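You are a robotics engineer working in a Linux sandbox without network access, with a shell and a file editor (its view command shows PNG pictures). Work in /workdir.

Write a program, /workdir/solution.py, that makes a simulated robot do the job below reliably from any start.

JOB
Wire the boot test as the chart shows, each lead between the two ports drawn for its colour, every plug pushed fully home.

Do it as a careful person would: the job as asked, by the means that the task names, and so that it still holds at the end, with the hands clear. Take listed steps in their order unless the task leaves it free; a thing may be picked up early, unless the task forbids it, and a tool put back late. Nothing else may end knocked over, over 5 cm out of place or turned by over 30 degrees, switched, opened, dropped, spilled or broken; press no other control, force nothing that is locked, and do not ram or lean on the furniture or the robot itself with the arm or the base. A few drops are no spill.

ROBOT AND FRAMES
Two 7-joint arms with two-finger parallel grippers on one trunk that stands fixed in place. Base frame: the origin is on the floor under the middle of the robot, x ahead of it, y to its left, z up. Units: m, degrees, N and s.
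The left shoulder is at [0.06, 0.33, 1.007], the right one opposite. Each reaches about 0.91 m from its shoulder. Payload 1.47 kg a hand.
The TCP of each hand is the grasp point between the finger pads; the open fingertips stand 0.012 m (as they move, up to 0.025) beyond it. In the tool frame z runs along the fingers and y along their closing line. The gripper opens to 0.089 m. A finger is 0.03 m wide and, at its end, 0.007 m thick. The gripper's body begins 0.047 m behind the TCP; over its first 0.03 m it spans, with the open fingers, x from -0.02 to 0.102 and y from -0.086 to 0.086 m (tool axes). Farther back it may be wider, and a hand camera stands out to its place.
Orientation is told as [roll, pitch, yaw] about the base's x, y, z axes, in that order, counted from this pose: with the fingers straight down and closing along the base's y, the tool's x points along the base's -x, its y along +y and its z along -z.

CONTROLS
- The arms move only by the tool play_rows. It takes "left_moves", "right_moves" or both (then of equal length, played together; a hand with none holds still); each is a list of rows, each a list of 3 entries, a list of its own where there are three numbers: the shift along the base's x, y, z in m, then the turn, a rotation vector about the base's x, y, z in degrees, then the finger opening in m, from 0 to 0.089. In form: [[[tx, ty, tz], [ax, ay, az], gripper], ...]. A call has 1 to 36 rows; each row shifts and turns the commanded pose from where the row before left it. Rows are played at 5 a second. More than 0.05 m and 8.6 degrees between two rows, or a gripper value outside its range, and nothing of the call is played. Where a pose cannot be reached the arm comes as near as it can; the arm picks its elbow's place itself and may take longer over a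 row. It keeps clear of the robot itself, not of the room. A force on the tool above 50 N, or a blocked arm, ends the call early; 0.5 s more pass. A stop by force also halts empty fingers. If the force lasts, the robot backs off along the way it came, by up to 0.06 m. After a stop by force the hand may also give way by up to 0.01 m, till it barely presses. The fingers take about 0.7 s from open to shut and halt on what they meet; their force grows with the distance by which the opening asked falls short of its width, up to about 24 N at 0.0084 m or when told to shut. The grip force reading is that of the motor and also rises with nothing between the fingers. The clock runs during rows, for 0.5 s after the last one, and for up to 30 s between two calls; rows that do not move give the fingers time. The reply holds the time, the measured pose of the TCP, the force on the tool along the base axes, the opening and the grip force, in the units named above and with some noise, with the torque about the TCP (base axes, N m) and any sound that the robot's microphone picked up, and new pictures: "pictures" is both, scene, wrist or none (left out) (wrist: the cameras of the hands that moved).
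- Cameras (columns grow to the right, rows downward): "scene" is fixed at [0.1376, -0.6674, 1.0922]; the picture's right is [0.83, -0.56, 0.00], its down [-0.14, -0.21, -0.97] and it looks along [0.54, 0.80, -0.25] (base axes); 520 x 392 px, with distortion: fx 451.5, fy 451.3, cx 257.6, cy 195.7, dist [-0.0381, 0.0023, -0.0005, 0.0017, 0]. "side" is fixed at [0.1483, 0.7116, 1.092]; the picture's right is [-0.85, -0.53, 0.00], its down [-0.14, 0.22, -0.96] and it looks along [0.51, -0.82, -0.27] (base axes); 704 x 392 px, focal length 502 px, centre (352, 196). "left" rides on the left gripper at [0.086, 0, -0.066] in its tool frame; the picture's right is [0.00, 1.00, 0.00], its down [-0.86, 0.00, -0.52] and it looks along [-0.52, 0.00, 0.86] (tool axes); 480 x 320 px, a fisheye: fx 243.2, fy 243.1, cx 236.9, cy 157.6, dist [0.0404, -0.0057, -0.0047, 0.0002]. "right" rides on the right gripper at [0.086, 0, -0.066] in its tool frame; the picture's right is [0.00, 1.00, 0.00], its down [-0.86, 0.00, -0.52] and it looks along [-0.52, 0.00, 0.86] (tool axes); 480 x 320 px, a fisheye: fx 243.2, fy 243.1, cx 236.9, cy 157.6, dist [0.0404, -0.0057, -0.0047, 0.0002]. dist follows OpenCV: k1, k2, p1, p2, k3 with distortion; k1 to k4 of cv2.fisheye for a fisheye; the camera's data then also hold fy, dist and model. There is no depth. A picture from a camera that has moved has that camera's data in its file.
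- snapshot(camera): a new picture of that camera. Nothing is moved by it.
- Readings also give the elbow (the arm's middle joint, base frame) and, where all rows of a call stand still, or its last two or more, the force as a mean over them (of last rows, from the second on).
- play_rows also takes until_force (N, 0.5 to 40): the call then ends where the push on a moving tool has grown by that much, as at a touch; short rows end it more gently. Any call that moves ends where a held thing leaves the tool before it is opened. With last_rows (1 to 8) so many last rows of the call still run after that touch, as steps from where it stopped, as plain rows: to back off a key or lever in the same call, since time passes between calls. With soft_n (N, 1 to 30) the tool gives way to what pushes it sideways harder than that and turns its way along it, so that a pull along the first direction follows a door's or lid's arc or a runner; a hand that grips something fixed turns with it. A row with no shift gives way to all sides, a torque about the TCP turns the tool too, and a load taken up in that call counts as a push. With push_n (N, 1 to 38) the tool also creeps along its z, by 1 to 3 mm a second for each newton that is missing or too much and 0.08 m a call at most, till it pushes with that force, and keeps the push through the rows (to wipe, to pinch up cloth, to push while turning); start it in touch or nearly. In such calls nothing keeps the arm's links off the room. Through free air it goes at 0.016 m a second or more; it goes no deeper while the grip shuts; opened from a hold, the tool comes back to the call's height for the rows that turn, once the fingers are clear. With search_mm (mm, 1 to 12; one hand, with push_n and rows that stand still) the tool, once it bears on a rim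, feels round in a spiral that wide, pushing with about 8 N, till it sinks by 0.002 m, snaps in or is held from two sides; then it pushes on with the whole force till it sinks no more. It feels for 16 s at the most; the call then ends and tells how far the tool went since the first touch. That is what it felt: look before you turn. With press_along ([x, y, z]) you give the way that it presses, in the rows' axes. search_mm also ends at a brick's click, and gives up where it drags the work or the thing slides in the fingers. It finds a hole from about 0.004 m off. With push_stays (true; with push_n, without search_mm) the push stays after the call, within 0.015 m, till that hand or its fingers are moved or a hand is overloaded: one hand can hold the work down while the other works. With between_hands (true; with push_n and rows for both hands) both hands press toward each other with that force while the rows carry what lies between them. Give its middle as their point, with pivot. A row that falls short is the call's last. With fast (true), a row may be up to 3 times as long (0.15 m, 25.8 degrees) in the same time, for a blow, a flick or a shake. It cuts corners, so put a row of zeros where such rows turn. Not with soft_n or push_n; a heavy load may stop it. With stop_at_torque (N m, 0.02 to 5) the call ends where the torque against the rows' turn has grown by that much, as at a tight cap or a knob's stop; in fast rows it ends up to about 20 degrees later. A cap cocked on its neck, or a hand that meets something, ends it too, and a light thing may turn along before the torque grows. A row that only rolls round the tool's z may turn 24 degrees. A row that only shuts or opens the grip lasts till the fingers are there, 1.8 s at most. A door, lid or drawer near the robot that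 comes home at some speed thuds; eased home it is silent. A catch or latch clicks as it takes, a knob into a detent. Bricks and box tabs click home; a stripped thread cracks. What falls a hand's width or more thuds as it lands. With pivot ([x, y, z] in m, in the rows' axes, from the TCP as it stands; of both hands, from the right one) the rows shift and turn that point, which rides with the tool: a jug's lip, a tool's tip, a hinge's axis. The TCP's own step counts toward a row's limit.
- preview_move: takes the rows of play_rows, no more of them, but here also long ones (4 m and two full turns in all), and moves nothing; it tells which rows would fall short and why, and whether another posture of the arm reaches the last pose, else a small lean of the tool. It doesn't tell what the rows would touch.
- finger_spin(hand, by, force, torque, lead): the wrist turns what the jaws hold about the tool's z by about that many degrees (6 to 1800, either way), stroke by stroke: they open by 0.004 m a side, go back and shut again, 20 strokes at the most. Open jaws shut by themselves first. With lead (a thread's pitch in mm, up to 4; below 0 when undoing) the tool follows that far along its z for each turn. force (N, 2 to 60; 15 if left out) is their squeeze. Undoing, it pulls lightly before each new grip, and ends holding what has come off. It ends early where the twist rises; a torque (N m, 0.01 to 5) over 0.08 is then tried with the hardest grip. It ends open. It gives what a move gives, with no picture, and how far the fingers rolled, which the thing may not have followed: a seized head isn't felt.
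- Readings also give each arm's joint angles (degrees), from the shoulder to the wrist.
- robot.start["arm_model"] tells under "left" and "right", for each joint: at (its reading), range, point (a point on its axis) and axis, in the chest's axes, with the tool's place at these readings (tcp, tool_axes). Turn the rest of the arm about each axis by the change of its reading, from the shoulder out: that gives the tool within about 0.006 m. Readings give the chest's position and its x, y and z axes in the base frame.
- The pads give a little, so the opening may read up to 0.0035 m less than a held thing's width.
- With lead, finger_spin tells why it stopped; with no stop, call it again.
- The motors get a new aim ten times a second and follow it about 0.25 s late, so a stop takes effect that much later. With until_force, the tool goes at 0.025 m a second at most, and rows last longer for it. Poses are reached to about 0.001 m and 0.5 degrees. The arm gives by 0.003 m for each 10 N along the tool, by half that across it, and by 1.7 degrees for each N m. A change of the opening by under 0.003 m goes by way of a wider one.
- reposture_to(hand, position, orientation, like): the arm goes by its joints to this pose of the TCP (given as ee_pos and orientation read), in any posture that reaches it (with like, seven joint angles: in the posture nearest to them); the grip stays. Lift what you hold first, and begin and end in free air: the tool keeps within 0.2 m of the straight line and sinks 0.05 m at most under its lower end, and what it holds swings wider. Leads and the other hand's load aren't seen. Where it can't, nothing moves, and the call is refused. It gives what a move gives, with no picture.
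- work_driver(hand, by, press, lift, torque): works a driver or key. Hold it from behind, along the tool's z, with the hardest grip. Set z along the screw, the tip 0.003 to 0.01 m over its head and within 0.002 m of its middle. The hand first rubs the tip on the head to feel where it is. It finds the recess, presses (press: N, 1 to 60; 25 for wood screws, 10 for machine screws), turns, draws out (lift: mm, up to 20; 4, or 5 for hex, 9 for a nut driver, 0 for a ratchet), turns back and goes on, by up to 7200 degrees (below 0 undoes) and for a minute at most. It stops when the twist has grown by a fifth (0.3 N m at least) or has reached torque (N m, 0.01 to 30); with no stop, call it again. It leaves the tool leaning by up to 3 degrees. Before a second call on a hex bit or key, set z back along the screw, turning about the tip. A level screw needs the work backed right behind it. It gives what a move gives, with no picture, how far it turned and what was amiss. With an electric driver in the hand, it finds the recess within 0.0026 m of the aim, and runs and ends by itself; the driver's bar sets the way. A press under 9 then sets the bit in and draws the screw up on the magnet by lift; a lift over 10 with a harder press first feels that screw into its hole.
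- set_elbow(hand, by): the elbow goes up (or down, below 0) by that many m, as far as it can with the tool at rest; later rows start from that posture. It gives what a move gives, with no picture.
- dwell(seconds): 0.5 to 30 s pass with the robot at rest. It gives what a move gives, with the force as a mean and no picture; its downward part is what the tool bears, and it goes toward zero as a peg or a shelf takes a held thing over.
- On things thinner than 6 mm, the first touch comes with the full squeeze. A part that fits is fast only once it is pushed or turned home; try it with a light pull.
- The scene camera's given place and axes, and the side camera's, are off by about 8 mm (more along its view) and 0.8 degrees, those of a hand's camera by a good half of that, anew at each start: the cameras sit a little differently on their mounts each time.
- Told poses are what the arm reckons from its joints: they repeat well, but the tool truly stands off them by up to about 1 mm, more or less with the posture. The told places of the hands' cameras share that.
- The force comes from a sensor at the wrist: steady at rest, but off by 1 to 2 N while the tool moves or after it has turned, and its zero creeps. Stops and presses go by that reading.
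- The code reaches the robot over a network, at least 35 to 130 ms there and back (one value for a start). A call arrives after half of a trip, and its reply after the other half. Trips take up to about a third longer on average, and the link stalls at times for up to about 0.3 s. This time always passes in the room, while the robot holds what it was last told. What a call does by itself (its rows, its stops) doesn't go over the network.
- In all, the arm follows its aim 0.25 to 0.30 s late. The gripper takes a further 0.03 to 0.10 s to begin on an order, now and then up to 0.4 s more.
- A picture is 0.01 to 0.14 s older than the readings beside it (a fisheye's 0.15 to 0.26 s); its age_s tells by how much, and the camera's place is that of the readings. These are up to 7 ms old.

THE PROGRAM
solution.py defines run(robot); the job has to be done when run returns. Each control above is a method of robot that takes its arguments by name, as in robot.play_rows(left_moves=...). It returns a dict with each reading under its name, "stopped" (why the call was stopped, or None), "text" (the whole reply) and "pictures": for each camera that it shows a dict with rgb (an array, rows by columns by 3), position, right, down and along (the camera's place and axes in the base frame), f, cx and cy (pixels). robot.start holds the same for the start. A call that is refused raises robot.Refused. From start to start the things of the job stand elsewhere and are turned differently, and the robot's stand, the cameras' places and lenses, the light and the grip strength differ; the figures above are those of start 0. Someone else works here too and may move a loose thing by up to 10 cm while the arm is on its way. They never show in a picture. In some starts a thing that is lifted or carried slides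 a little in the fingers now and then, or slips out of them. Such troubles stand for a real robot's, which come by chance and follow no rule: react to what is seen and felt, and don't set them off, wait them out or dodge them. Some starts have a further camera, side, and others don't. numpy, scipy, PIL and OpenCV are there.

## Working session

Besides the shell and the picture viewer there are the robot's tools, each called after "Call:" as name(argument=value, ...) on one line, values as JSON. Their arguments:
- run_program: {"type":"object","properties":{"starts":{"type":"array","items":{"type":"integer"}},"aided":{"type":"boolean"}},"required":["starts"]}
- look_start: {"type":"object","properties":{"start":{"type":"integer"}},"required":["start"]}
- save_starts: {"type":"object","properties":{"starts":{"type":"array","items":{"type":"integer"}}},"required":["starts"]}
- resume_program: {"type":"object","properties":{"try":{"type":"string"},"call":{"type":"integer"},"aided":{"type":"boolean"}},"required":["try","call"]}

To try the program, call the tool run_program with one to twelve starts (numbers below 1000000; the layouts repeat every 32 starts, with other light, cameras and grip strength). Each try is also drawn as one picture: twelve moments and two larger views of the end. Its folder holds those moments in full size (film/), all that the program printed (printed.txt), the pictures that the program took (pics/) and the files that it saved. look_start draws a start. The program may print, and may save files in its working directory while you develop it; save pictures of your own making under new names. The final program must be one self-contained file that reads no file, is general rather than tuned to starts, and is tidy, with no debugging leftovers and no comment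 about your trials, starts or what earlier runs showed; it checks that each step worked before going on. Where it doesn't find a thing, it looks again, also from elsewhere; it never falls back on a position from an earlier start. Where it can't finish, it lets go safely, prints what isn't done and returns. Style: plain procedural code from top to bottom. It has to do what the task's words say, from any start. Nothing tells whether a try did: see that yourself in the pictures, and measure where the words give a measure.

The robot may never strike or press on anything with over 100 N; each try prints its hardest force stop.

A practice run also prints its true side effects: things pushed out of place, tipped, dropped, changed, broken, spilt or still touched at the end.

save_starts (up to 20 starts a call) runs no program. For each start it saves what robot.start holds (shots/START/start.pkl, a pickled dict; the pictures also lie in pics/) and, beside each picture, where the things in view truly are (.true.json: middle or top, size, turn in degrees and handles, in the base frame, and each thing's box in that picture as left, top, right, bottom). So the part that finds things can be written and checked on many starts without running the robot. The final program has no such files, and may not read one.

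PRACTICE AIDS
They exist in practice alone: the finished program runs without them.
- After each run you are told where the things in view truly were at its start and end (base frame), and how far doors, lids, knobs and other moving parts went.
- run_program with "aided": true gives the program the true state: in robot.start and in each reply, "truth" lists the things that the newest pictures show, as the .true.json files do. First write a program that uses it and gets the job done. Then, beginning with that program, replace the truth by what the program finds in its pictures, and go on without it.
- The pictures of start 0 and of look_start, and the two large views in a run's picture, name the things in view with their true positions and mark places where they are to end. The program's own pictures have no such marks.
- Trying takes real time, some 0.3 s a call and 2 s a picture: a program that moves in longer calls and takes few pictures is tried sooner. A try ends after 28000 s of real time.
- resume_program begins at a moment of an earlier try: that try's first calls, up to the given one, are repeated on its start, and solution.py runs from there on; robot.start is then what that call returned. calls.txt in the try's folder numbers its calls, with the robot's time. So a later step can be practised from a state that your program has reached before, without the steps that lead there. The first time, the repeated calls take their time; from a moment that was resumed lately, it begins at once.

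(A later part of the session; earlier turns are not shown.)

```bash
cd /workdir && wc -l parts/* && cat parts/a_head* parts/b_geometry*
```

```text
  116 parts/a_head.py
  106 parts/b_geometry.py
  104 parts/c_panels.py
  161 parts/d_leads.py
  112 parts/e_motion.py
   77 parts/f_calibrate.py
  156 parts/g_grasps.py
  147 parts/h_order.py
  196 parts/i_handling.py
   56 parts/j_check.py
   50 parts/k_main.py
 1281 total
"""Wires the boot test: four leads between eight ports, as the chart draws them.

Only the hand cameras are used. They are first calibrated against the front
panels and the fingers. Then each lead is found, taken by its plugs and pushed
home, and a last look checks all eight ports.
"""
import functools
import itertools

import cv2
import numpy as np
from scipy import ndimage
from scipy.optimize import least_squares
from scipy.spatial import cKDTree
from scipy.spatial.transform import Rotation

MM = 0.001
UP = np.array([0.0, 0.0, 1.0])
HANDS = ("left", "right")
SIDE = {"left": 1, "right": -1}

# The chart: for each colour its left and its right port.
WIRING = {
    "red": ("supply +", "meter IN"),
    "yellow": ("meter OUT", "tester +"),
    "white": ("tester DATA", "logger DATA"),
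    "black": ("supply -", "tester -"),
}

# Each port: its instrument, and how far right of the panel's middle it is (mm).
PORTS = {
    "supply -": ("supply", -28), "supply +": ("supply", 28),
    "meter IN": ("meter", -28), "meter OUT": ("meter", 28),
    "tester +": ("tester", -54), "tester -": ("tester", 0),
    "tester DATA": ("tester", 54), "logger DATA": ("logger", 0),
}
PORT_HEIGHT = 42
CASE_DEPTH = 130
# The room kept round the label feeder at the row's end, in mm from the meter: right, up, in.
LABEL_FEEDER = ((405, 490), (0, 90), (-14, 130))

# The front panels, in mm to the right of the middle and above the bench.
# size: half width and height. boxes, marks: middle and half sizes. discs: port rings.
DARK, PALE, RED = (20, 28, 35), (185, 190, 210), (200, 40, 60)
PANELS = {
    "supply": dict(
        size=(61, 110), colour=(95, 105, 125), discs=[(-28, DARK), (28, RED)], slots=[],
        boxes=[(0, 88.5, 52.3, 16.3, DARK), (-28, 61.6, 5.3, 1.5, PALE), (28, 62.7, 6.3, 1.5, PALE),
               (28, 62.7, 1.5, 6.3, PALE), (0, 12, 52, 4.5, (130, 138, 158))],
        marks=[(-28, 42, 13, 13), (28, 42, 13, 13), (-28, 61.6, 9, 6), (28, 62.7, 9, 8),
               (-52.3, 88.5, 5, 18.5), (52.3, 88.5, 5, 18.5)]),
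    "meter": dict(
        size=(58, 96), colour=(180, 92, 45), discs=[(-28, PALE), (28, PALE)], slots=[],
        boxes=[(0, 81.5, 49, 9.3, DARK), (-28, 62, 9.5, 7, (100, 60, 50)),
               (28, 62, 19, 6.5, (115, 68, 50)), (0, 12, 49, 4, (125, 72, 50))],
        marks=[(-28, 42, 13, 12), (28, 42, 13, 12), (-49, 81.5, 5, 11.5), (49, 81.5, 5, 11.5)]),
    "tester": dict(
        size=(81, 75), colour=(35, 45, 65), discs=[(-54, RED), (0, DARK)], slots=[54],
        boxes=[(0, 61.6, 5.3, 1.5, PALE), (-54, 62.7, 6.3, 1.5, PALE), (-54, 62.7, 1.5, 6.3, PALE),
               (54, 61.5, 19, 5, (100, 108, 128)), (0, 12, 64, 6, (100, 108, 128))],
        marks=[(-54, 42, 13, 12), (0, 42, 6, 6), (54, 42, 13, 12), (-54, 62.7, 9, 8), (0, 61.6, 9, 6)]),
    "logger": dict(
        size=(45, 96), colour=(175, 175, 175), discs=[], slots=[0],
        boxes=[(0, 81.5, 36, 9.3, DARK), (0, 61.5, 19, 5, (105, 108, 112)), (0, 12, 36, 3.5, (115, 118, 128))],
        marks=[(0, 42, 13, 9), (-36, 81.5, 5, 11.5), (36, 81.5, 5, 11.5)]),
}

WIDE_OPEN = 0.089
FINGER_HALF_WIDTH = 0.015
FINGER_THICKNESS = 0.007
# Edges of a finger that its camera sees: both ends and the outward side, in mm from the middle of the pad's tip.
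FINGER_EDGES = [((-15, 0.35, -24), (-15, 0.35, -4), (0, -1, 0)), ((-11, 0.6, 0), (11, 0.6, 0), (0, -1, 0)),
                ((15, 3.5, -0.9), (15, 5.5, -0.9), (0, 0, 1)), ((15, 7.6, -9), (15, 7.6, -3), (0, 1, 0))]

# The hand as boxes in mm: toward its camera, outward, above the fingertips. A finger's count from its pad.
FINGER_BOXES = [((-15, 15), (0, 7), (0, 40)), ((-10, 10), (7, 14), (12, 40)), ((-15, 15), (3, 19), (37, 53)),
                ((-8, 8), (19, 30), (45, 60)), ((-8, 8), (30, 40), (54, 70)), ((-8, 8), (40, 51), (63, 79))]
BODY_BOXES = [((-22, 22), (0, 52), (72, 102)), ((-37, 37), (0, 52), (102, 170)),
              ((-53, -37), (0, 17), (105, 140)), ((60, 112), (0, 22), (72, 115))]

# Plugs: the body's length, width and thickness, the length of the metal end, the least
# opening that a good grip reads, and how far the hand may be rolled as it takes one up.
BANANA = dict(length=0.030, width=0.014, thickness=0.012, pin=0.016, gripped=0.0113, roll=30)
DATA = dict(length=0.030, width=0.017, thickness=0.009, pin=0.009, gripped=0.016, roll=11)
PLUGS = {"red": BANANA, "yellow": BANANA, "white": DATA, "black": BANANA}
SPANS = {"red": 0.313, "yellow": 0.313, "white": 0.313, "black": 0.478}
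SHADES = [("red", (200, 50, 50)), ("red", (240, 125, 125)), ("yellow", (205, 170, 45)), ("yellow", (240, 220, 130)),
          ("white", (215, 215, 215)), ("black", (45, 45, 48))]
BENCH_COLOUR = (75, 138, 230)

# The arm: fingertips beyond the TCP, wrist above them and beside their axis, shoulder to wrist at a safe stretch.
TIP_REACH, WRIST_HEIGHT, WRIST_OFFSET, ARM_LENGTH = 0.025, 0.272, 0.076, 0.635
WORKING_POSTURE = [0, 15, 0, 110, 0, 55, -145]
MOUNT_SPREAD = np.array([0.003, 0.003, 0.006, 0.006, 0.006, 0.006])

FIRST_LOOK = np.array([0.42, 0.0, 0.965])
# Where both hands look from: back from the panels, aside from the row's middle, height, pitch, yaw.
OVERVIEW = (0.205, 0.17, 0.225, -10, 0)
CLOSE_LOOKS = [(0.11, 0.15, 0.11, -10, 45), (0.10, 0.15, 0.10, -30, 0), (0.18, 0.20, 0.06, 15, 0)]
SURVEYS = [[(0.125, 0.105, 0.11, 8, 0), (0.125, 0.25, 0.11, 8, 20)],
           [(0.10, 0.13, 0.15, 20, 10), (0.15, 0.30, 0.15, 5, 60)]]
PORT_LOOK = (0.045, 0.16, 0.14, 12, 90)
REST = (0.10, 0.20, 0.17, 12, 20)
PANEL_SCORE = 0.35

CABLE = 0.004
TRACE_STEP = 0.004
LOOP_LENGTH = 175
LOOP_HEIGHT = 0.05
HANDS_APART = 0.17
CRUISE = 0.125
GRIP_BACK = 0.007
HOME_GAP = 0.003
ROUNDS = 22


# ---------------------------------------------------------------- geometry

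def tool_axes(roll, pitch, yaw):
    """The pitch comes first, so that a roll turns the hand about the axis of a plug that it holds."""
    return Rotation.from_euler("yxz", [pitch, roll, yaw], degrees=True).as_matrix() @ np.diag([-1.0, 1.0, -1.0])


def read_angles(reply, hand):
    pitch, roll, yaw = Rotation.from_euler("xyz", reply[hand + "_orientation"], True).as_euler("yxz", True)
    return roll, pitch, yaw


def heading(yaw):
    return np.array([np.cos(np.radians(yaw)), np.sin(np.radians(yaw)), 0.0])


def yaw_of(line):
    return np.degrees(np.arctan2(line[..., 1], line[..., 0]))


def wrap(angle):
    return (angle + 180.0) % 360.0 - 180.0


def fingertip_reach(opening):
    """How far the fingertips stand beyond the TCP; they swing on links 55 mm long."""
    return np.sqrt(0.055 ** 2 - (opening / 2 - 0.009) ** 2) - 0.030


def make_view(reply, hand, mount):
    """A hand camera's picture. mount is the camera's shift and turn off its told place."""
    view = dict(reply["pictures"][hand])
    view.update(hand=hand, mount=mount, rgb=np.asarray(view["rgb"], np.float32),
                tcp=np.array(reply[hand + "_ee_pos"]), tool=tool_axes(*read_angles(reply, hand)),
                opening=reply[hand + "_gripper_width"])
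    return view


def camera_pose(view):
    axes = np.array([view["right"], view["down"], view["along"]]).T
    mount = view["mount"]
    return view["position"] + axes @ mount[:3], axes @ Rotation.from_rotvec(mount[3:]).as_matrix()


def fisheye_stretch(view, angle):
    return 1 + sum(k * angle ** (2 * i + 2) for i, k in enumerate(view["dist"]))


def project(view, points):
    place, axes = camera_pose(view)
    local = (np.asarray(points) - place) @ axes
    radius = np.hypot(local[..., 0], local[..., 1]) + 1e-12
    angle = np.minimum(np.arctan2(radius, local[..., 2]), 1.5)
    scale = angle * fisheye_stretch(view, angle) / radius
    return np.stack([view["cx"] + view["f"] * scale * local[..., 0],
                     view["cy"] + view["fy"] * scale * local[..., 1]], -1)


def grid(origin, down, right, shape):
    rows, columns = np.indices(shape)
    return origin + rows[..., None] * np.asarray(down) + columns[..., None] * np.asarray(right)


def sample(image, pixels, how=cv2.INTER_CUBIC):
    pixels = pixels.astype(np.float32)
    return cv2.remap(image, pixels[..., 0], pixels[..., 1], how)


def box_corners(xs, ys, zs):
    return np.array(list(itertools.product(xs, ys, zs)), float)


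def from_tool(view, points):
    return view["tcp"] + np.asarray(points) @ view["tool"].T


def paint_hull(mask, pixels, value):
    cv2.fillConvexPoly(mask, cv2.convexHull(np.round(pixels * 16).astype(np.int32)), value, shift=4)


def clear_sight(view):
    """1 where the picture shows the room, 0 on the camera's own gripper and the lens's rim."""
    rows, columns = np.indices(view["rgb"].shape[:2])
    mask = (np.hypot(columns - view["cx"], rows - view["cy"]) < 1.06 * view["f"]).astype(np.uint8)
    half, tip = view["opening"] / 2, fingertip_reach(view["opening"])
    parts = [box_corners((0.0, 0.022), (y, y + 0.018), (-0.06, -0.047)) for y in (0.0, 0.018, 0.036)]
    parts += [box_corners((-0.016, 0.016), (half, half + 0.007), (tip - 0.04, tip)),
              box_corners((-0.010, 0.010), (half, half + 0.014), (tip - 0.04, tip - 0.011)),
              box_corners((-0.015, 0.015), (half + 0.003, half + 0.019), (tip - 0.075, tip - 0.037)),
              box_corners((-0.008, 0.008), (half + 0.015, half + 0.05), (tip - 0.075, tip - 0.05))]
    for part, side in itertools.product(parts, (1, -1)):
        paint_hull(mask, project(view, from_tool(view, part * [1, side, 1])), 0)
    return cv2.erode(mask, np.ones((5, 5), np.uint8), borderValue=0).astype(np.float32)


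def peak(scores):
    """The highest score and its (row, column), to a fraction of a cell."""
    cell = np.array(np.unravel_index(np.argmax(scores), scores.shape))
    best, place = scores[tuple(cell)], cell.astype(float)
    for axis, step in enumerate(np.eye(scores.ndim, dtype=int)):
        if 0 < cell[axis] < scores.shape[axis] - 1:
            before, after = scores[tuple(cell - step)], scores[tuple(cell + step)]
            place[axis] += 0.5 * (after - before) / max(2 * best - before - after, 1e-9)
    return best, place
```

```bash
cd /workdir && cat parts/d_leads* parts/h_order*
```

```text
# ---------------------------------------------------------------- leads
# A plan is the bench seen from above, 1 mm a cell: rows run along x, columns along y.

def to_cells(plan, points):
    return (np.asarray(points)[..., :2] - plan["origin"][:2]) / MM


def read_plan(plan, layer, points):
    cells = to_cells(plan, points)
    return ndimage.map_coordinates(layer, [cells[..., 0], cells[..., 1]], np.float32, order=1, mode="nearest")


def plug_area(plug, along, across):
    """Points beside a plug, given in mm from its body's middle."""
    ahead, aside = np.meshgrid(along, across, indexing="ij")
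    return plug["at"] + MM * (ahead[..., None] * heading(plug["yaw"]) + aside[..., None] * heading(plug["yaw"] + 90))


def case_corners(name, place, margin=0.0):
    half, height = PANELS[name]["size"]
    corners = box_corners((-half - margin, half + margin), (0, height + margin), (-margin, CASE_DEPTH))
    return np.array([panel_point(place, *corner) for corner in corners])


def disc(diameter):
    return cv2.getStructuringElement(cv2.MORPH_ELLIPSE, (diameter, diameter))


def split_colours(image, seen):
    """Where the bench is, and how much of each cell each lead's colour covers."""
    red, green, blue = cv2.split(cv2.GaussianBlur(image, (0, 0), 1.0))
    bluish = seen & (blue > 1.5 * red + 15) & (green > 1.25 * red + 5) & (green > 0.42 * blue)
    bare = cv2.erode(bluish.astype(np.uint8), disc(7)).astype(np.float32)
    total, weight = 1e-6 * np.float32(BENCH_COLOUR), 1e-6
    for size, share in ((21, 1.0), (81, 0.02)):
        total = total + share * cv2.blur(image * bare[..., None], (size, size))
        weight = weight + share * cv2.blur(bare, (size, size))[..., None]
    ground = total / weight
    light = ground[..., :2].sum(2, keepdims=True) / sum(BENCH_COLOUR[:2])
    shares, misfits = [], []
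    for _, colour in SHADES:
        contrast = np.minimum(light * np.float32(colour), 255) - ground
        share = np.maximum(np.sum((image - ground) * contrast, 2) / np.sum(contrast ** 2, 2), 0)
        shares.append(np.minimum(share, 1))
        misfits.append(np.sum((image - ground - share[..., None] * contrast) ** 2, 2))
    bench = cv2.morphologyEx(np.pad(cv2.dilate(bare, disc(7)), 25), cv2.MORPH_CLOSE, np.ones((45, 45)))
    bench = (cv2.erode(bench, disc(9))[25:-25, 25:-25] > 0) & seen
    best, cover = np.argmin(misfits, 0), dict.fromkeys(WIRING, 0)
    for index, (name, _) in enumerate(SHADES):
        cover[name] = cover[name] + shares[index] * (best == index) * bench
    # The black lead, with its highlights, hides more of the bench's blue than a shadow does.
    hidden = 1 - (image[..., 2] - image[..., 0]) / (ground[..., 2] - ground[..., 0])
    cover["black"] = (cover["black"] > 0) * np.clip(2.2 * np.maximum(cover["black"], hidden) - 1, 0, 1)
    return bench, cover


def make_plan(views, solids, origin, shape):
    """Joins views into one plan; each cell comes from the nearest camera that sees the bench there."""
    plan = dict(origin=origin, bench=np.zeros(shape, bool), image=np.zeros(shape + (3,), np.float32),
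                cover={name: np.zeros(shape, np.float32) for name in WIRING})
    points = grid(origin, [MM, 0, 0], [0, MM, 0], shape)
    nearest = np.full(shape, np.inf)
    for view in views:
        camera, pixels = camera_pose(view)[0], project(view, points)
        seen = sample(clear_sight(view), pixels, cv2.INTER_NEAREST)
        for corners in solids:
            drop = np.maximum(camera[2] - corners[:, 2:], 0.01)
            paint_hull(seen, to_cells(plan, camera + (corners - camera) * (camera[2] - origin[2]) / drop)[:, ::-1], 0)
        image = sample(view["rgb"], pixels)
        bench, cover = split_colours(image, seen > 0)
        distance = np.linalg.norm(points - camera, axis=2)
        use = bench & (distance < nearest)
        nearest[use], plan["bench"][use], plan["image"][use] = distance[use], True, image[use]
        for name in WIRING:
            plan["cover"][name][use] = cover[name][use]
    return plan


def fit_plug(plan, colour, at):
    """Fits a plug's body to the patch of its colour near a point; the cable tells which end is the rear."""
    cover, shape = plan["cover"][colour], PLUGS[colour]
    points = plug_area(dict(at=at, yaw=0), np.arange(-30, 31), np.arange(-30, 31))
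    patch = np.clip(read_plan(plan, cover, points) * 2 - 0.5, 0, 1)

    def body(x):
        offsets = (points - at) / MM - [x[0], x[1], 0]
        ends = shape["length"] / MM / 2 + 2 - abs(offsets @ heading(x[2]))
        sides = shape["width"] / MM / 2 + 0.5 - abs(offsets @ heading(x[2] + 90))
        return np.clip(0.5 + ends / 4, 0, 1) * np.clip(0.5 + sides / 3, 0, 1)

    guesses = [np.append(shift * heading(yaw)[:2], yaw) for yaw in range(0, 180, 15) for shift in (-8, 0, 8)]
    guess = max(guesses, key=lambda x: np.sum(body(x) * patch))
    x = least_squares(lambda x: (body(x) - patch).ravel(), guess, x_scale=[1, 1, 4]).x
    ways = [dict(colour=colour, at=at + [x[0] * MM, x[1] * MM, 0], yaw=wrap(x[2] + flip),
                 score=np.sum(body(x) * patch) / np.sum(body(x))) for flip in (0, 180)]

    def tail(plug):
        near = read_plan(plan, cover, plug_area(plug, np.arange(-30, -20), np.arange(-4, 5)))
        far = read_plan(plan, cover, plug_area(plug, np.arange(-46, -35), np.arange(-14, 15)))
        return near.max(1).mean() * (0.5 + far.max(1).mean())

    return max(ways, key=tail)


def find_plugs(plan, colour):
    """The plugs of a colour that lie on the bench, the clearest first."""
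    thick = cv2.filter2D(np.clip(plan["cover"][colour] * 2 - 0.5, 0, 1), -1, disc(15) / disc(15).sum())
    thick = cv2.GaussianBlur(thick, (0, 0), 2)
    plugs = []
    for _ in range(6):
        row, column = np.unravel_index(np.argmax(thick), thick.shape)
        if thick[row, column] < 0.45:
            break
        plug = fit_plug(plan, colour, plan["origin"] + [row * MM, column * MM, 0])
        cv2.circle(thick, (int(column), int(row)), 18, 0, -1)
        if plug["score"] > 0.55 and all(np.linalg.norm(plug["at"] - other["at"]) > 0.014 for other in plugs):
            plugs.append(plug)
    return sorted(plugs, key=lambda plug: -plug["score"])


def pieces_of(mask, least):
    """Numbers the connected patches of a mask, leaving out the small ones."""
    _, labels, stats, _ = cv2.connectedComponentsWithStats(mask.astype(np.uint8))
    return labels * (stats[labels, cv2.CC_STAT_AREA] >= least)


def lead_mask(plan, colour):
    solid = cv2.morphologyEx((plan["cover"][colour] > 0.4).astype(np.uint8), cv2.MORPH_OPEN, np.ones((2, 2)))
    return pieces_of(solid, 60) > 0


def trace_cable(plan, plug, length):
    """Follows a lead back from a plug's middle, as far as it is seen; gives its points, TRACE_STEP apart."""
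    mask, cover = plan["leads"][plug["colour"]], plan["cover"][plug["colour"]]
    gain = (cv2.GaussianBlur(cover * mask + 0.3 * (sum(plan["cover"].values()) - cover), (0, 0), 1.5)
            - 20 * np.minimum(distance_to(mask), 0.015))
    paths = (plug["at"] - TRACE_STEP * np.arange(6)[:, None] * heading(plug["yaw"]))[None]
    yaws, scores, turns = np.radians([plug["yaw"] + 180]), np.zeros(1), np.radians([-14, -5, 0, 5, 14])
    while paths.shape[1] * TRACE_STEP < length:
        yaws, paths = (yaws[:, None] + turns).ravel(), np.repeat(paths, len(turns), 0)
        points = paths[:, -1] + TRACE_STEP * np.stack([np.cos(yaws), np.sin(yaws), 0 * yaws], 1)
        scores = (scores[:, None] - 2 * turns ** 2).ravel() + read_plan(plan, gain, points)
        order = np.argsort(-scores)
        _, distinct = np.unique(np.c_[points / 0.0015, yaws / 0.15][order].round(), axis=0, return_index=True)
        keep = order[np.sort(distinct)[:200]]
        paths, yaws, scores = np.concatenate([paths, points[:, None]], 1)[keep], yaws[keep], scores[keep]
    return paths[0][:np.flatnonzero(read_plan(plan, cover * mask, paths[0]) > 0.3).max(initial=5) + 1]


def covers(plan, leads, upper, lower):
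    """Over how many mm of one lead's middle line another shows, where the two meet."""
    lines = [np.concatenate([np.linspace(end["line"][:-1], end["line"][1:], 4, endpoint=False).reshape(-1, 3)
                             for end in leads[colour]["ends"]]) for colour in (upper, lower)]
    meeting = lines[1][cKDTree(lines[0]).query(lines[1])[0] < 0.008]
    return read_plan(plan, plan["cover"][upper] * plan["leads"][upper], meeting).sum()


def distance_to(mask):
    return np.minimum(cv2.distanceTransform((mask == 0).astype(np.uint8), cv2.DIST_L2, 5) * MM, 1.0)


# ---------------------------------------------------------------- choosing what to do next

def loose_plugs(job, plan, colour):
    """A lead's plugs that lie on the bench, from left to right, each with the port that it is meant for."""
    ports = open_ports(job, colour)
    plugs = sorted(find_plugs(plan, colour)[:len(ports)], key=lambda plug: -plug["at"][1])
    if len(plugs) == 1 and plugs[0]["yaw"] < 0:
        ports.reverse()
    return [dict(plug, port=port) for plug, port in zip(plugs, ports)]


def survey(job):
    """Looks over the bench; gives its plan and, for each lead not yet wired, its loose plugs and their grips."""
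    for stands in SURVEYS:
        views = [view for stand in stands for view in look(job, both_hands(row_middle(job["places"]), *stand))]
        if stands is SURVEYS[0] and not instruments_stayed(job, views):
            calibrate(job)
        plan = map_bench(job, views, row_middle(job["places"]) - [0.29, 0.50, 0], (340, 900))
        leads = {colour: dict(plugs=loose_plugs(job, plan, colour)) for colour in WIRING if open_ports(job, colour)}
        if sum(len(lead["plugs"]) for lead in leads.values()) == len(PORTS) - len(job["wired"]):
            break
        dbg("UNSEEN")
    for colour, lead in leads.items():
        lead["grasps"] = plan_grasps(job, plan, lead["plugs"])
        dbg("lead", colour, [(np.round((p["at"] - job["places"]["meter"][:3])[:2] * 1000).tolist(), round(p["yaw"]), round(float(p["score"]), 2)) for p in lead["plugs"]], {h[0]: (g["pose"][3:5].tolist(), g["flip"], g["lift"], round(g["cost"])) for h, g in lead["grasps"].items()})
    return plan, leads


def hinders(job, plan, leads, other, colour):
    """Whether another loose lead lies on this one, crowds a plug of it, or would be hemmed in by its loop."""
    loop, gap = distance_to(loop_mask(job, plan, colour)), distance_to(plan["leads"][other])
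    gripped = [grasp["port"] for grasp in leads[colour]["grasps"].values()]
    return (lies_on(plan["leads"][other], plan["leads"][colour])
            or any(read_plan(plan, loop, plug_area(plug, (-22, 10), (-22, 22))).min() < 0.002
                   for plug in leads[other]["plugs"])
            or any(read_plan(plan, gap, plug_area(plug, (-15, 0), (0,))).min() < 0.02
                   for plug in leads[colour]["plugs"] if plug["port"] not in gripped))


def choose_step(job, plan, leads):
    """The lead to take next and, if it is only to be laid aside, the leads that it must make way for."""
    pairs = list(itertools.permutations(leads, 2))
    hindering = {pair for pair in pairs if hinders(job, plan, leads, *pair)}
    crossing = {(upper, lower) for upper, lower in pairs if lies_on(plan["leads"][upper], plan["leads"][lower])}
    dbg("hinder", sorted(hindering), "cross", sorted(crossing))
    within_grasp = [colour for colour in leads if leads[colour]["grasps"]]
    for colour in within_grasp:
        if len(open_ports(job, colour)) == 1:
            return colour, ()
    if not within_grasp:
        return None, ()
    free = [colour for colour in within_grasp if all(lower != colour for _, lower in crossing)] or within_grasp

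    def trouble(order):
        moves = sum(any((colour, earlier) in hindering for earlier in order[:index])
                    for index, colour in enumerate(order))
        return len(open_ports(job, order[0])), moves

    for order in sorted(itertools.permutations(leads), key=trouble):
        for index, colour in enumerate(order):
            if (colour, order[0]) in hindering and colour in free and job["shifts"][colour] < 2:
                return colour, order[:index]
        if order[0] in free:
            return order[0], ()
    return None, ()


def lack(distances, needed):
    return np.clip(1 - distances / needed, 0, 1)


def berth_costs(job, plan, colour, earlier):
    """For each cell: how bad a place it is for a plug of this lead, and for its cable."""
    none = np.zeros_like(plan["bench"])
    others = np.any([none] + [mask for other, mask in plan["leads"].items()
                              if other != colour and open_ports(job, other)], 0)
    favoured = np.any([none] + [plan["leads"][other] for other in earlier], 0)
    loops = np.any([plan["loops"]] + [loop_mask(job, plan, other) for other in earlier], 0)
    beyond = ~plan["bench"]
    beyond[:, :int(to_cells(plan, panel_point(job["places"]["meter"], LABEL_FEEDER[0][1], 0))[1])] = True
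    for_plug = (20 * lack(distance_to(beyond), 0.025) + 6 * lack(distance_to(plan["cases"]), 0.075)
                + 3 * lack(distance_to(loops), 0.035) + 3 * lack(distance_to(others), 0.03))
    for_cable = 4 * lack(distance_to(favoured), 0.03) + 0.5 * lack(distance_to(others), 0.025)
    return for_plug, for_cable


def worst_along(plan, layer, firsts, lasts):
    return read_plan(plan, layer, np.linspace(firsts, lasts, 40)).max(0)


def bench_spots(plan):
    spots = grid(plan["origin"], [MM, 0, 0], [0, MM, 0], plan["bench"].shape)
    return spots[::6, ::8][plan["bench"][::6, ::8]]


def first_in_reach(job, plan, costs, places):
    """Of candidate places (for each hand: points and yaws), the poses for the cheapest that the hands can reach."""
    heights = cv2.dilate(plan["cases"], disc(11))
    for index in np.argsort(costs):
        goals = {}
        for hand, (points, yaws) in places.items():
            hold = job["held"][hand]
            height = job["places"]["meter"][2] + PLUGS[hold["colour"]]["thickness"] / 2 + MM
            goals[hand] = holding_pose(hand, hold, np.append(points[index, :2], height), yaws[index])
        if all(in_reach(job, hand, goal) and not clashes(job, plan, heights, goal, 0.03)
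               for hand, goal in goals.items()):
            break
    dbg("berth", float(costs[index]), {h: np.round(g, 3).tolist() for h, g in goals.items()})
    return goals


def berth_for_pair(job, plan, colour, earlier):
    """Where both hands lay a lead down straight."""
    for_plug, for_cable = berth_costs(job, plan, colour, earlier)
    spots, angles = bench_spots(plan), np.arange(66, 115, 4)
    lefts, yaws = np.tile(spots, (len(angles), 1)), np.repeat(angles, len(spots))
    rights = np.concatenate([spots - SPANS[colour] * heading(angle) for angle in angles])
    costs = worst_along(plan, for_cable + 0.5 * plan["loops"], lefts, rights)
    for hand, points in zip(HANDS, (lefts, rights)):
        costs += read_plan(plan, for_plug, points) + 0.4 * np.linalg.norm(points - pose_of(job, hand)[:3], axis=1)
    return first_in_reach(job, plan, costs, dict(left=(lefts, yaws), right=(rights, yaws - 180)))


def berth_for_pull(job, plan, hand, earlier, tail):
    """Where one hand draws a lead to, its other plug trailing behind from the point tail."""
    hold = job["held"][hand]
    for_plug, for_cable = berth_costs(job, plan, hold["colour"], earlier)
    span, spots = np.linalg.norm(hold["at"] - tail), bench_spots(plan)
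    lengths = np.linalg.norm(spots - tail, axis=1) + 1e-6
    tails = spots + (tail - spots) * np.minimum((span + 0.01) / lengths, 1)[:, None]
    costs = (read_plan(plan, for_plug, spots) + 1.5 * read_plan(plan, for_plug, tails)
             + worst_along(plan, for_cable, spots, tails) + 0.3 * worst_along(plan, for_cable, tail, tails)
             + 10 * worst_along(plan, lack(distance_to(plan["loops"]), 0.02), hold["at"], spots)
             + 100 * np.maximum(span + 0.03 - lengths, 0) + 1.5 * np.linalg.norm(spots - hold["at"], axis=1))
    return first_in_reach(job, plan, costs, {hand: (spots, yaw_of(spots - tail))})


def berth_for_plug(job, plan, hand, wish, yaw):
    """Where one hand lays its plug down, near a point and a yaw."""
    for_plug, _ = berth_costs(job, plan, job["held"][hand]["colour"], ())
    spots = bench_spots(plan)
    turns = np.repeat([0, -15, 15, -35, 35], len(spots))
    spots = np.tile(spots, (5, 1))
    costs = read_plan(plan, for_plug, spots) + 25 * np.linalg.norm((spots - wish)[:, :2], axis=1) + abs(turns) / 20
    return first_in_reach(job, plan, costs, {hand: (spots, yaw + turns)})
```

```bash
cd /workdir && cat parts/e_motion* parts/f_calibrate* parts/g_grasps*
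```

```text
# ---------------------------------------------------------------- moving
# A pose is [x, y, z, roll, pitch, yaw] of the point between the shut fingertips.

def hand_yaw(hand, yaw):
    """A yaw, counted the way round that this wrist can turn."""
    return wrap(yaw - SIDE[hand] * 120) + SIDE[hand] * 120


def tcp_of(pose):
    return pose[:3] - TIP_REACH * tool_axes(*pose[3:])[:, 2]


def pose_of(job, hand):
    roll, pitch, yaw = read_angles(job["reply"], hand)
    tip = job["reply"][hand + "_ee_pos"] + TIP_REACH * tool_axes(roll, pitch, yaw)[:, 2]
    return np.append(tip, [roll, pitch, hand_yaw(hand, yaw)])


def shifted(pose, shift):
    return pose + np.append(shift, np.zeros(3))


def backed(pose, distance):
    return shifted(pose, -distance * tool_axes(*pose[3:])[:, 2])


def in_reach(job, hand, pose):
    fingers = tool_axes(*pose[3:])[:, 2]
    line = pose[:3] - WRIST_HEIGHT * fingers - job["shoulders"][hand]
    stretch = np.hypot(line @ fingers, np.linalg.norm(np.cross(line, fingers)) - WRIST_OFFSET)
    return stretch < ARM_LENGTH and -20 < SIDE[hand] * (pose[5] - yaw_of(line)) < 235


def rows_along(poses, opening):
    rows = []
    for first, last in zip(poses, poses[1:]):
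        spin = Rotation.from_matrix(tool_axes(*last[3:]) @ tool_axes(*first[3:]).T).as_rotvec(degrees=True)
        rows.append([(tcp_of(last) - tcp_of(first)).tolist(), spin.tolist(), opening])
    return rows


def play(job, goals, step=0.03, rests=2, **options):
    """Takes the hands straight toward their goals in one call."""
    gaps = np.array([goal - pose_of(job, hand) for hand, goal in goals.items()])
    count = max(np.linalg.norm(gaps[:, :3], axis=1).max() / step, np.abs(gaps[:, 3:]).sum(1).max() / 8)
    for hand, goal in goals.items():
        poses = list(np.linspace(pose_of(job, hand), goal, int(count) + 2))[:37 - rests]
        options[hand + "_moves"] = rows_along(poses + poses[-1:] * rests, job["opening"][hand])
    job["reply"] = reply = job["robot"].play_rows(**options)
    job["heard"].update(sound for sound in ("snap", "pop") if sound in (reply.get("heard") or ""))
    for hand, hold in list(job["held"].items()):
        if reply[hand + "_gripper_width"] < PLUGS[hold["colour"]]["gripped"] - 0.002:
            del job["held"][hand]
            job["opening"][hand] = 0.026
    return reply


def move(job, goals, **options):
    """A move through free air; tells whether the hands got there with all that they held."""
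    held = len(job["held"])
    for _ in range(3):
        stopped = play(job, goals, **options)["stopped"]
        if len(job["held"]) < held or "force" in (stopped or ""):
            break
        gaps = np.abs([goal - pose_of(job, hand) for hand, goal in goals.items()])
        if gaps[:, :3].max() < 0.004 and gaps[:, 3:].max() < 2:
            return True
    dbg("SHORT")
    return False


def at_height(job, pose, height):
    return np.concatenate([pose[:2], [job["places"]["meter"][2] + height], pose[3:]])


def raise_hands(job, hands, height):
    goals = {hand: at_height(job, pose_of(job, hand), height) for hand in hands}
    goals = {hand: goal for hand, goal in goals.items() if goal[2] > pose_of(job, hand)[2] + 0.005}
    return not goals or move(job, goals, step=0.015)


def cruise(job, goals):
    """Takes empty hands to above their goals, higher than the instruments."""
    raise_hands(job, goals, CRUISE - 0.015)
    return move(job, {hand: np.maximum(goal, at_height(job, goal, CRUISE)) for hand, goal in goals.items()})


def grip(job, hand, opening):
    job["opening"][hand] = opening
    return play(job, {hand: pose_of(job, hand)})[hand + "_gripper_width"]


def reposture(job, hand, pose):
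    """Takes a hand to a pose in free air with its arm in the usual working posture."""
    try:
        job["reply"] = job["robot"].reposture_to(hand=hand, position=tcp_of(pose).tolist(),
                                                 orientation=pose[3:].tolist(), like=WORKING_POSTURE)
    except job["robot"].Refused:
        move(job, {hand: pose})


def look(job, goals):
    move(job, goals, rests=3, pictures="wrist")
    return [make_view(job["reply"], hand, job["mounts"][hand]) for hand in goals]


def both_hands(middle, back, apart, height, pitch, yaw):
    """Mirrored poses for the two hands about a point."""
    return {hand: np.append(middle + [-back, side * apart, height], [0, pitch, side * yaw])
            for hand, side in SIDE.items()}


# ---------------------------------------------------------------- finding the instruments

def row_middle(places):
    """The point on the bench below the middle of the row of panels."""
    meter = places["meter"]
    return np.array([meter[0], meter[1] - 0.12, meter[2]])


def find_meter(job):
    """The meter's rough place, or None."""
    for back, aside in ((0, 0), (0.08, 0.12), (0.08, -0.12), (-0.06, 0)):
        views = look(job, both_hands(FIRST_LOOK + [-back, aside, 0], 0, 0.17, 0, -25, 0))
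        guess = np.append(FIRST_LOOK + [0.23, aside, -0.22], 0)
        score, place = search_panel(views, "meter", guess, range(-200, 201, 10), [0], (100, 500), 3.0)
        if score > PANEL_SCORE:
            return place
    return None


def find_panel(views, name, guess, reach):
    """The rough place of a panel that stands on the bench near a guess, or None."""
    found = [search_panel([view], name, guess, range(-120, 41, 10), [-15, 0, 15], (9, reach), 3.0) + (view,)
             for view in views]
    _, place, view = max(found, key=lambda item: item[0])
    place[2] = guess[2]
    score, place = search_panel([view], name, place, range(-16, 17, 2), range(-12, 13, 3), (0, 20), 2.0)
    return place if score > PANEL_SCORE else None


def adjust(job, views, edge_views, reach):
    """Fits the cameras' mounts and the instruments' places to what the views show."""
    places, mounts = job["places"], job["mounts"]
    marks = [(view, sight_marks(view, places, reach)) for view in views]
    edges = [(view, sight_finger_edges(view)) for view in edge_views]

    def errors(x):
        mounts["left"][:], mounts["right"][:] = x[:6] * MOUNT_SPREAD, x[6:12] * MOUNT_SPREAD
        for name, change in zip(places, x[13:].reshape(-1, 3)):
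            places[name] = guesses[name] + [change[0] * MM, change[1] * MM, x[12] * MM, change[2]]
        return np.concatenate([mark_errors(view, seen, places) for view, seen in marks]
                              + [edge_errors(view, seen) for view, seen in edges if seen]
                              + [0.2 * x[:12], 0.005 * x[12:]])

    guesses = dict(places)
    fit = least_squares(errors, np.zeros(13 + 3 * len(places)), loss="soft_l1", f_scale=0.3)
    return np.median(np.abs(errors(fit.x)))


def calibrate(job):
    """Finds the four instruments and how the hand cameras sit on their mounts; tells whether that worked."""
    meter = find_meter(job)
    if meter is None:
        return False
    middle = row_middle({"meter": meter})
    views = look(job, both_hands(middle, *OVERVIEW))
    places = {name: find_panel(views, name, meter, 450) for name in PANELS}
    if any(place is None for place in places.values()):
        return False
    job["places"] = places
    adjust(job, views, [], 12)
    for stand in CLOSE_LOOKS:
        views += look(job, both_hands(row_middle(places), *stand))
    adjust(job, views, [], 12)
    return adjust(job, views, views[-2:], 4) < 0.5


def instruments_stayed(job, views):
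    """Whether the instruments that still have open ports stand where they were found."""
    for name in {PORTS[port][0] for port in PORTS if port not in job["wired"]}:
        places = {name: job["places"][name]}
        errors = np.concatenate([mark_errors(view, sight_marks(view, places, 5), places) for view in views])
        if not len(errors) or np.median(np.linalg.norm(errors.reshape(-1, 2), axis=1)) > 2:
            dbg("MOVED", name, errors)
            return False
    return True


# ---------------------------------------------------------------- choosing grips

def port_point(job, port, out=0.0, aside=0.0):
    """A point at a port's height, so many mm out from it and to its right."""
    name, right = PORTS[port]
    return panel_point(job["places"][name], right + aside, PORT_HEIGHT, -out)


def port_yaw(job, port):
    return job["places"][PORTS[port][0]][3]


def open_ports(job, colour):
    return [port for port in WIRING[colour] if port not in job["wired"]]


def hull_mask(plan, corners):
    mask = np.zeros(plan["bench"].shape, np.uint8)
    paint_hull(mask, to_cells(plan, corners)[:, ::-1], 1)
    return mask > 0


def loop_mask(job, plan, colour):
    """The part of the bench that a lead hangs over once it is wired."""
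    left, right = (port_point(job, port, LOOP_LENGTH) for port in WIRING[colour])
    sides = [port_point(job, port, out, side * aside)
             for port in WIRING[colour] for out, aside in ((0, 8), (135, 14)) for side in (1, -1)]
    return hull_mask(plan, sides + [0.75 * left + 0.25 * right, 0.25 * left + 0.75 * right])


def map_bench(job, views, corner, shape, level=0.005):
    """A plan with the loose leads' cells, and the heights of the instruments and the wired leads."""
    places = job["places"]
    cases = {name: case_corners(name, place, 2.5) for name, place in places.items()}
    plan = make_plan(views, cases.values(), np.append(corner[:2], places["meter"][2] + level), shape)
    plan["leads"] = {colour: lead_mask(plan, colour) for colour in WIRING}
    plan["cases"] = np.zeros(shape)
    plan["cases"][max(int(to_cells(plan, places["meter"])[0]) - 2, 0):] = 0.078
    cases["feeder"] = np.array([panel_point(places["meter"], *corner) for corner in box_corners(*LABEL_FEEDER)])
    for name, corners in cases.items():
        plan["cases"][hull_mask(plan, corners)] = np.ptp(corners[:, 2])
    plan["loops"] = np.zeros(shape, bool)
    for port in job["wired"]:
        plug = hull_mask(plan, [port_point(job, port, out, aside) for out in (0, 50) for aside in (-9, 9)])
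        plan["cases"] = np.maximum(plan["cases"], LOOP_HEIGHT * plug)
        plan["loops"] |= plug
    for colour in WIRING:
        if not open_ports(job, colour):
            plan["loops"] |= loop_mask(job, plan, colour)
    return plan


def leads_round(job, plan, plug):
    """How high the leads stand on the plan, but for the plug itself."""
    own = hull_mask(plan, plug_area(plug, (-40, 32), (-13, 13)).reshape(-1, 3))
    body = hull_mask(plan, plug_area(plug, (-22, 32), (-10, 10)).reshape(-1, 3))
    layers = []
    for colour, mask in plan["leads"].items():
        rest = ~(own if colour == plug["colour"] else body)
        thick = cv2.morphologyEx(mask.astype(np.uint8), cv2.MORPH_OPEN, disc(11))
        layers += [CABLE * (mask & rest), 0.012 * thick * rest]
        if not open_ports(job, colour):
            layers.append(LOOP_HEIGHT / 2 * (distance_to(pieces_of(mask & rest, 150)) < 0.004))
    return np.max(layers, 0)


@functools.lru_cache
def hand_points(opening):
    """Points that fill the hand, in tool axes from between its fingertips."""
    points = []
    for boxes, outward, spacing in ((FINGER_BOXES, opening / 2, 3.5), (BODY_BOXES, 0, 14)):
        for box in boxes:
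            spots = box_corners(*(np.linspace(low, high, int((high - low) / spacing) + 2) for low, high in box))
            points += [(spots * MM + [0, outward, 0]) * [1, side, -1] for side in (1, -1)]
    return np.concatenate(points)


def hand_at(pose, opening):
    return pose[:3] + hand_points(opening) @ tool_axes(*pose[3:]).T


def clashes(job, plan, heights, pose, opening):
    """How many of the hand's points lie in things of these heights."""
    points = hand_at(pose, opening)
    below = ndimage.map_coordinates(heights, to_cells(plan, points).T, order=0)
    return np.count_nonzero(points[:, 2] - job["places"]["meter"][2] < below - 0.2 * MM)


def holding_pose(hand, hold, at, yaw, roll=0.0):
    """The hand's pose that puts the middle of a held plug at a point, pointing along yaw."""
    angles = [roll, hold["pitch"], hand_yaw(hand, yaw + hold["flip"])]
    return np.append(at - tool_axes(*angles) @ hold["offset"], angles)


def home_pose(job, hand, hold):
    """The hand's pose with its plug home in the port, or None if this grip can't take it there."""
    shape, port = PLUGS[hold["colour"]], hold["port"]
    middle = port_point(job, port, shape["length"] / 2 / MM)
    for roll in (0, 10, 20, 30, 37) if shape is BANANA else (0,):
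        pose = holding_pose(hand, hold, middle, port_yaw(job, port), -SIDE[hand] * roll)
        if not hold["flip"] and in_reach(job, hand, shifted(pose, [0.005, 0, 0])):
            return pose
    return None


def make_grasp(job, hand, plug, flip, roll, pitch, lift, back, slack):
    """A grip so far behind the plug's middle, with the lowest corner of the fingers lift above the bench."""
    shape, axes = PLUGS[plug["colour"]], tool_axes(roll, pitch, 0)
    opening = shape["width"] + slack
    depth = (shape["thickness"] / 2 - lift + (hand_points(opening) @ axes[2]).min()) / -axes[2, 2]
    offset = axes.T @ (back * heading(flip)) - [0, 0, depth]
    grasp = dict(plug, flip=flip, pitch=pitch, lift=lift, opening=opening, offset=offset)
    grasp["at"] = np.append(plug["at"][:2], job["places"]["meter"][2] + shape["thickness"] / 2)
    grasp["pose"] = holding_pose(hand, grasp, grasp["at"], plug["yaw"], roll)
    grasp["cost"] = (abs(roll) + abs(pitch) / 2 + flip / 6 + (6 * lift + back - 1.5 * slack) / MM
                     + 50 * (home_pose(job, hand, grasp) is None))
    return grasp


def find_grasp(job, plan, hand, plug, may_brush):
    """The best way for a hand to grip a plug, or None. It keeps off the other leads, unless it may brush them."""
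    shape = PLUGS[plug["colour"]]
    ways = [(0, pitch, lift, slack) for pitch, lift in ((0, 0), (-8, 0), (-15, 0), (0, CABLE))
            for slack in (0.012, 0.006)]
    ways += [(side * roll, 0, 0, 0.007) for roll in (6, 11, 16, 21, 26, 30) for side in (1, -1)
             if roll <= shape["roll"]]
    leads, grasps = leads_round(job, plan, plug), []
    for flip, (roll, pitch, lift, slack), back in itertools.product((0, 180), ways, (GRIP_BACK, 0.013)):
        grasp = make_grasp(job, hand, plug, flip, roll, pitch, lift, back, slack)
        pose, openings = grasp["pose"], (grasp["opening"], shape["width"])
        if in_reach(job, hand, pose) and not clashes(job, plan, plan["cases"], pose, grasp["opening"]):
            brushes = sum(clashes(job, plan, leads, pose, opening) for opening in openings)
            if brushes <= 60 * may_brush:
                grasps.append(dict(grasp, cost=grasp["cost"] + 20 * bool(brushes) + 3 * brushes))
    return min(grasps, key=lambda grasp: grasp["cost"], default=None)


def hands_fit(plugs):
    """Whether the two hands have room beside each other over a pair of plugs."""
    left, right = (hand_at(np.append(plug["at"], [0, 0, plug["yaw"]]), 0.026) for plug in plugs)
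    return left[:, 1].min() - right[:, 1].max() > 0.02


def plan_grasps(job, plan, plugs):
    """Which hand takes which of a lead's loose plugs, and how."""
    grasps = {(hand, index): find_grasp(job, plan, hand, plug, job["stuck"] > 0)
              for hand in HANDS for index, plug in enumerate(plugs)
              if all(np.linalg.norm(plug["at"] - spot) > 0.01 for spot in job["misses"])}
    grasps = {key: grasp for key, grasp in grasps.items() if grasp}
    pair = {hand: grasps.get((hand, index)) for index, hand in enumerate(HANDS)}
    if all(grasp and not grasp["flip"] for grasp in pair.values()) and hands_fit(plugs):
        return pair
    ranked = sorted(grasps, key=lambda key: grasps[key]["cost"] + grasps[key]["flip"])
    return {hand: grasps[hand, index] for hand, index in ranked[:1]}
```

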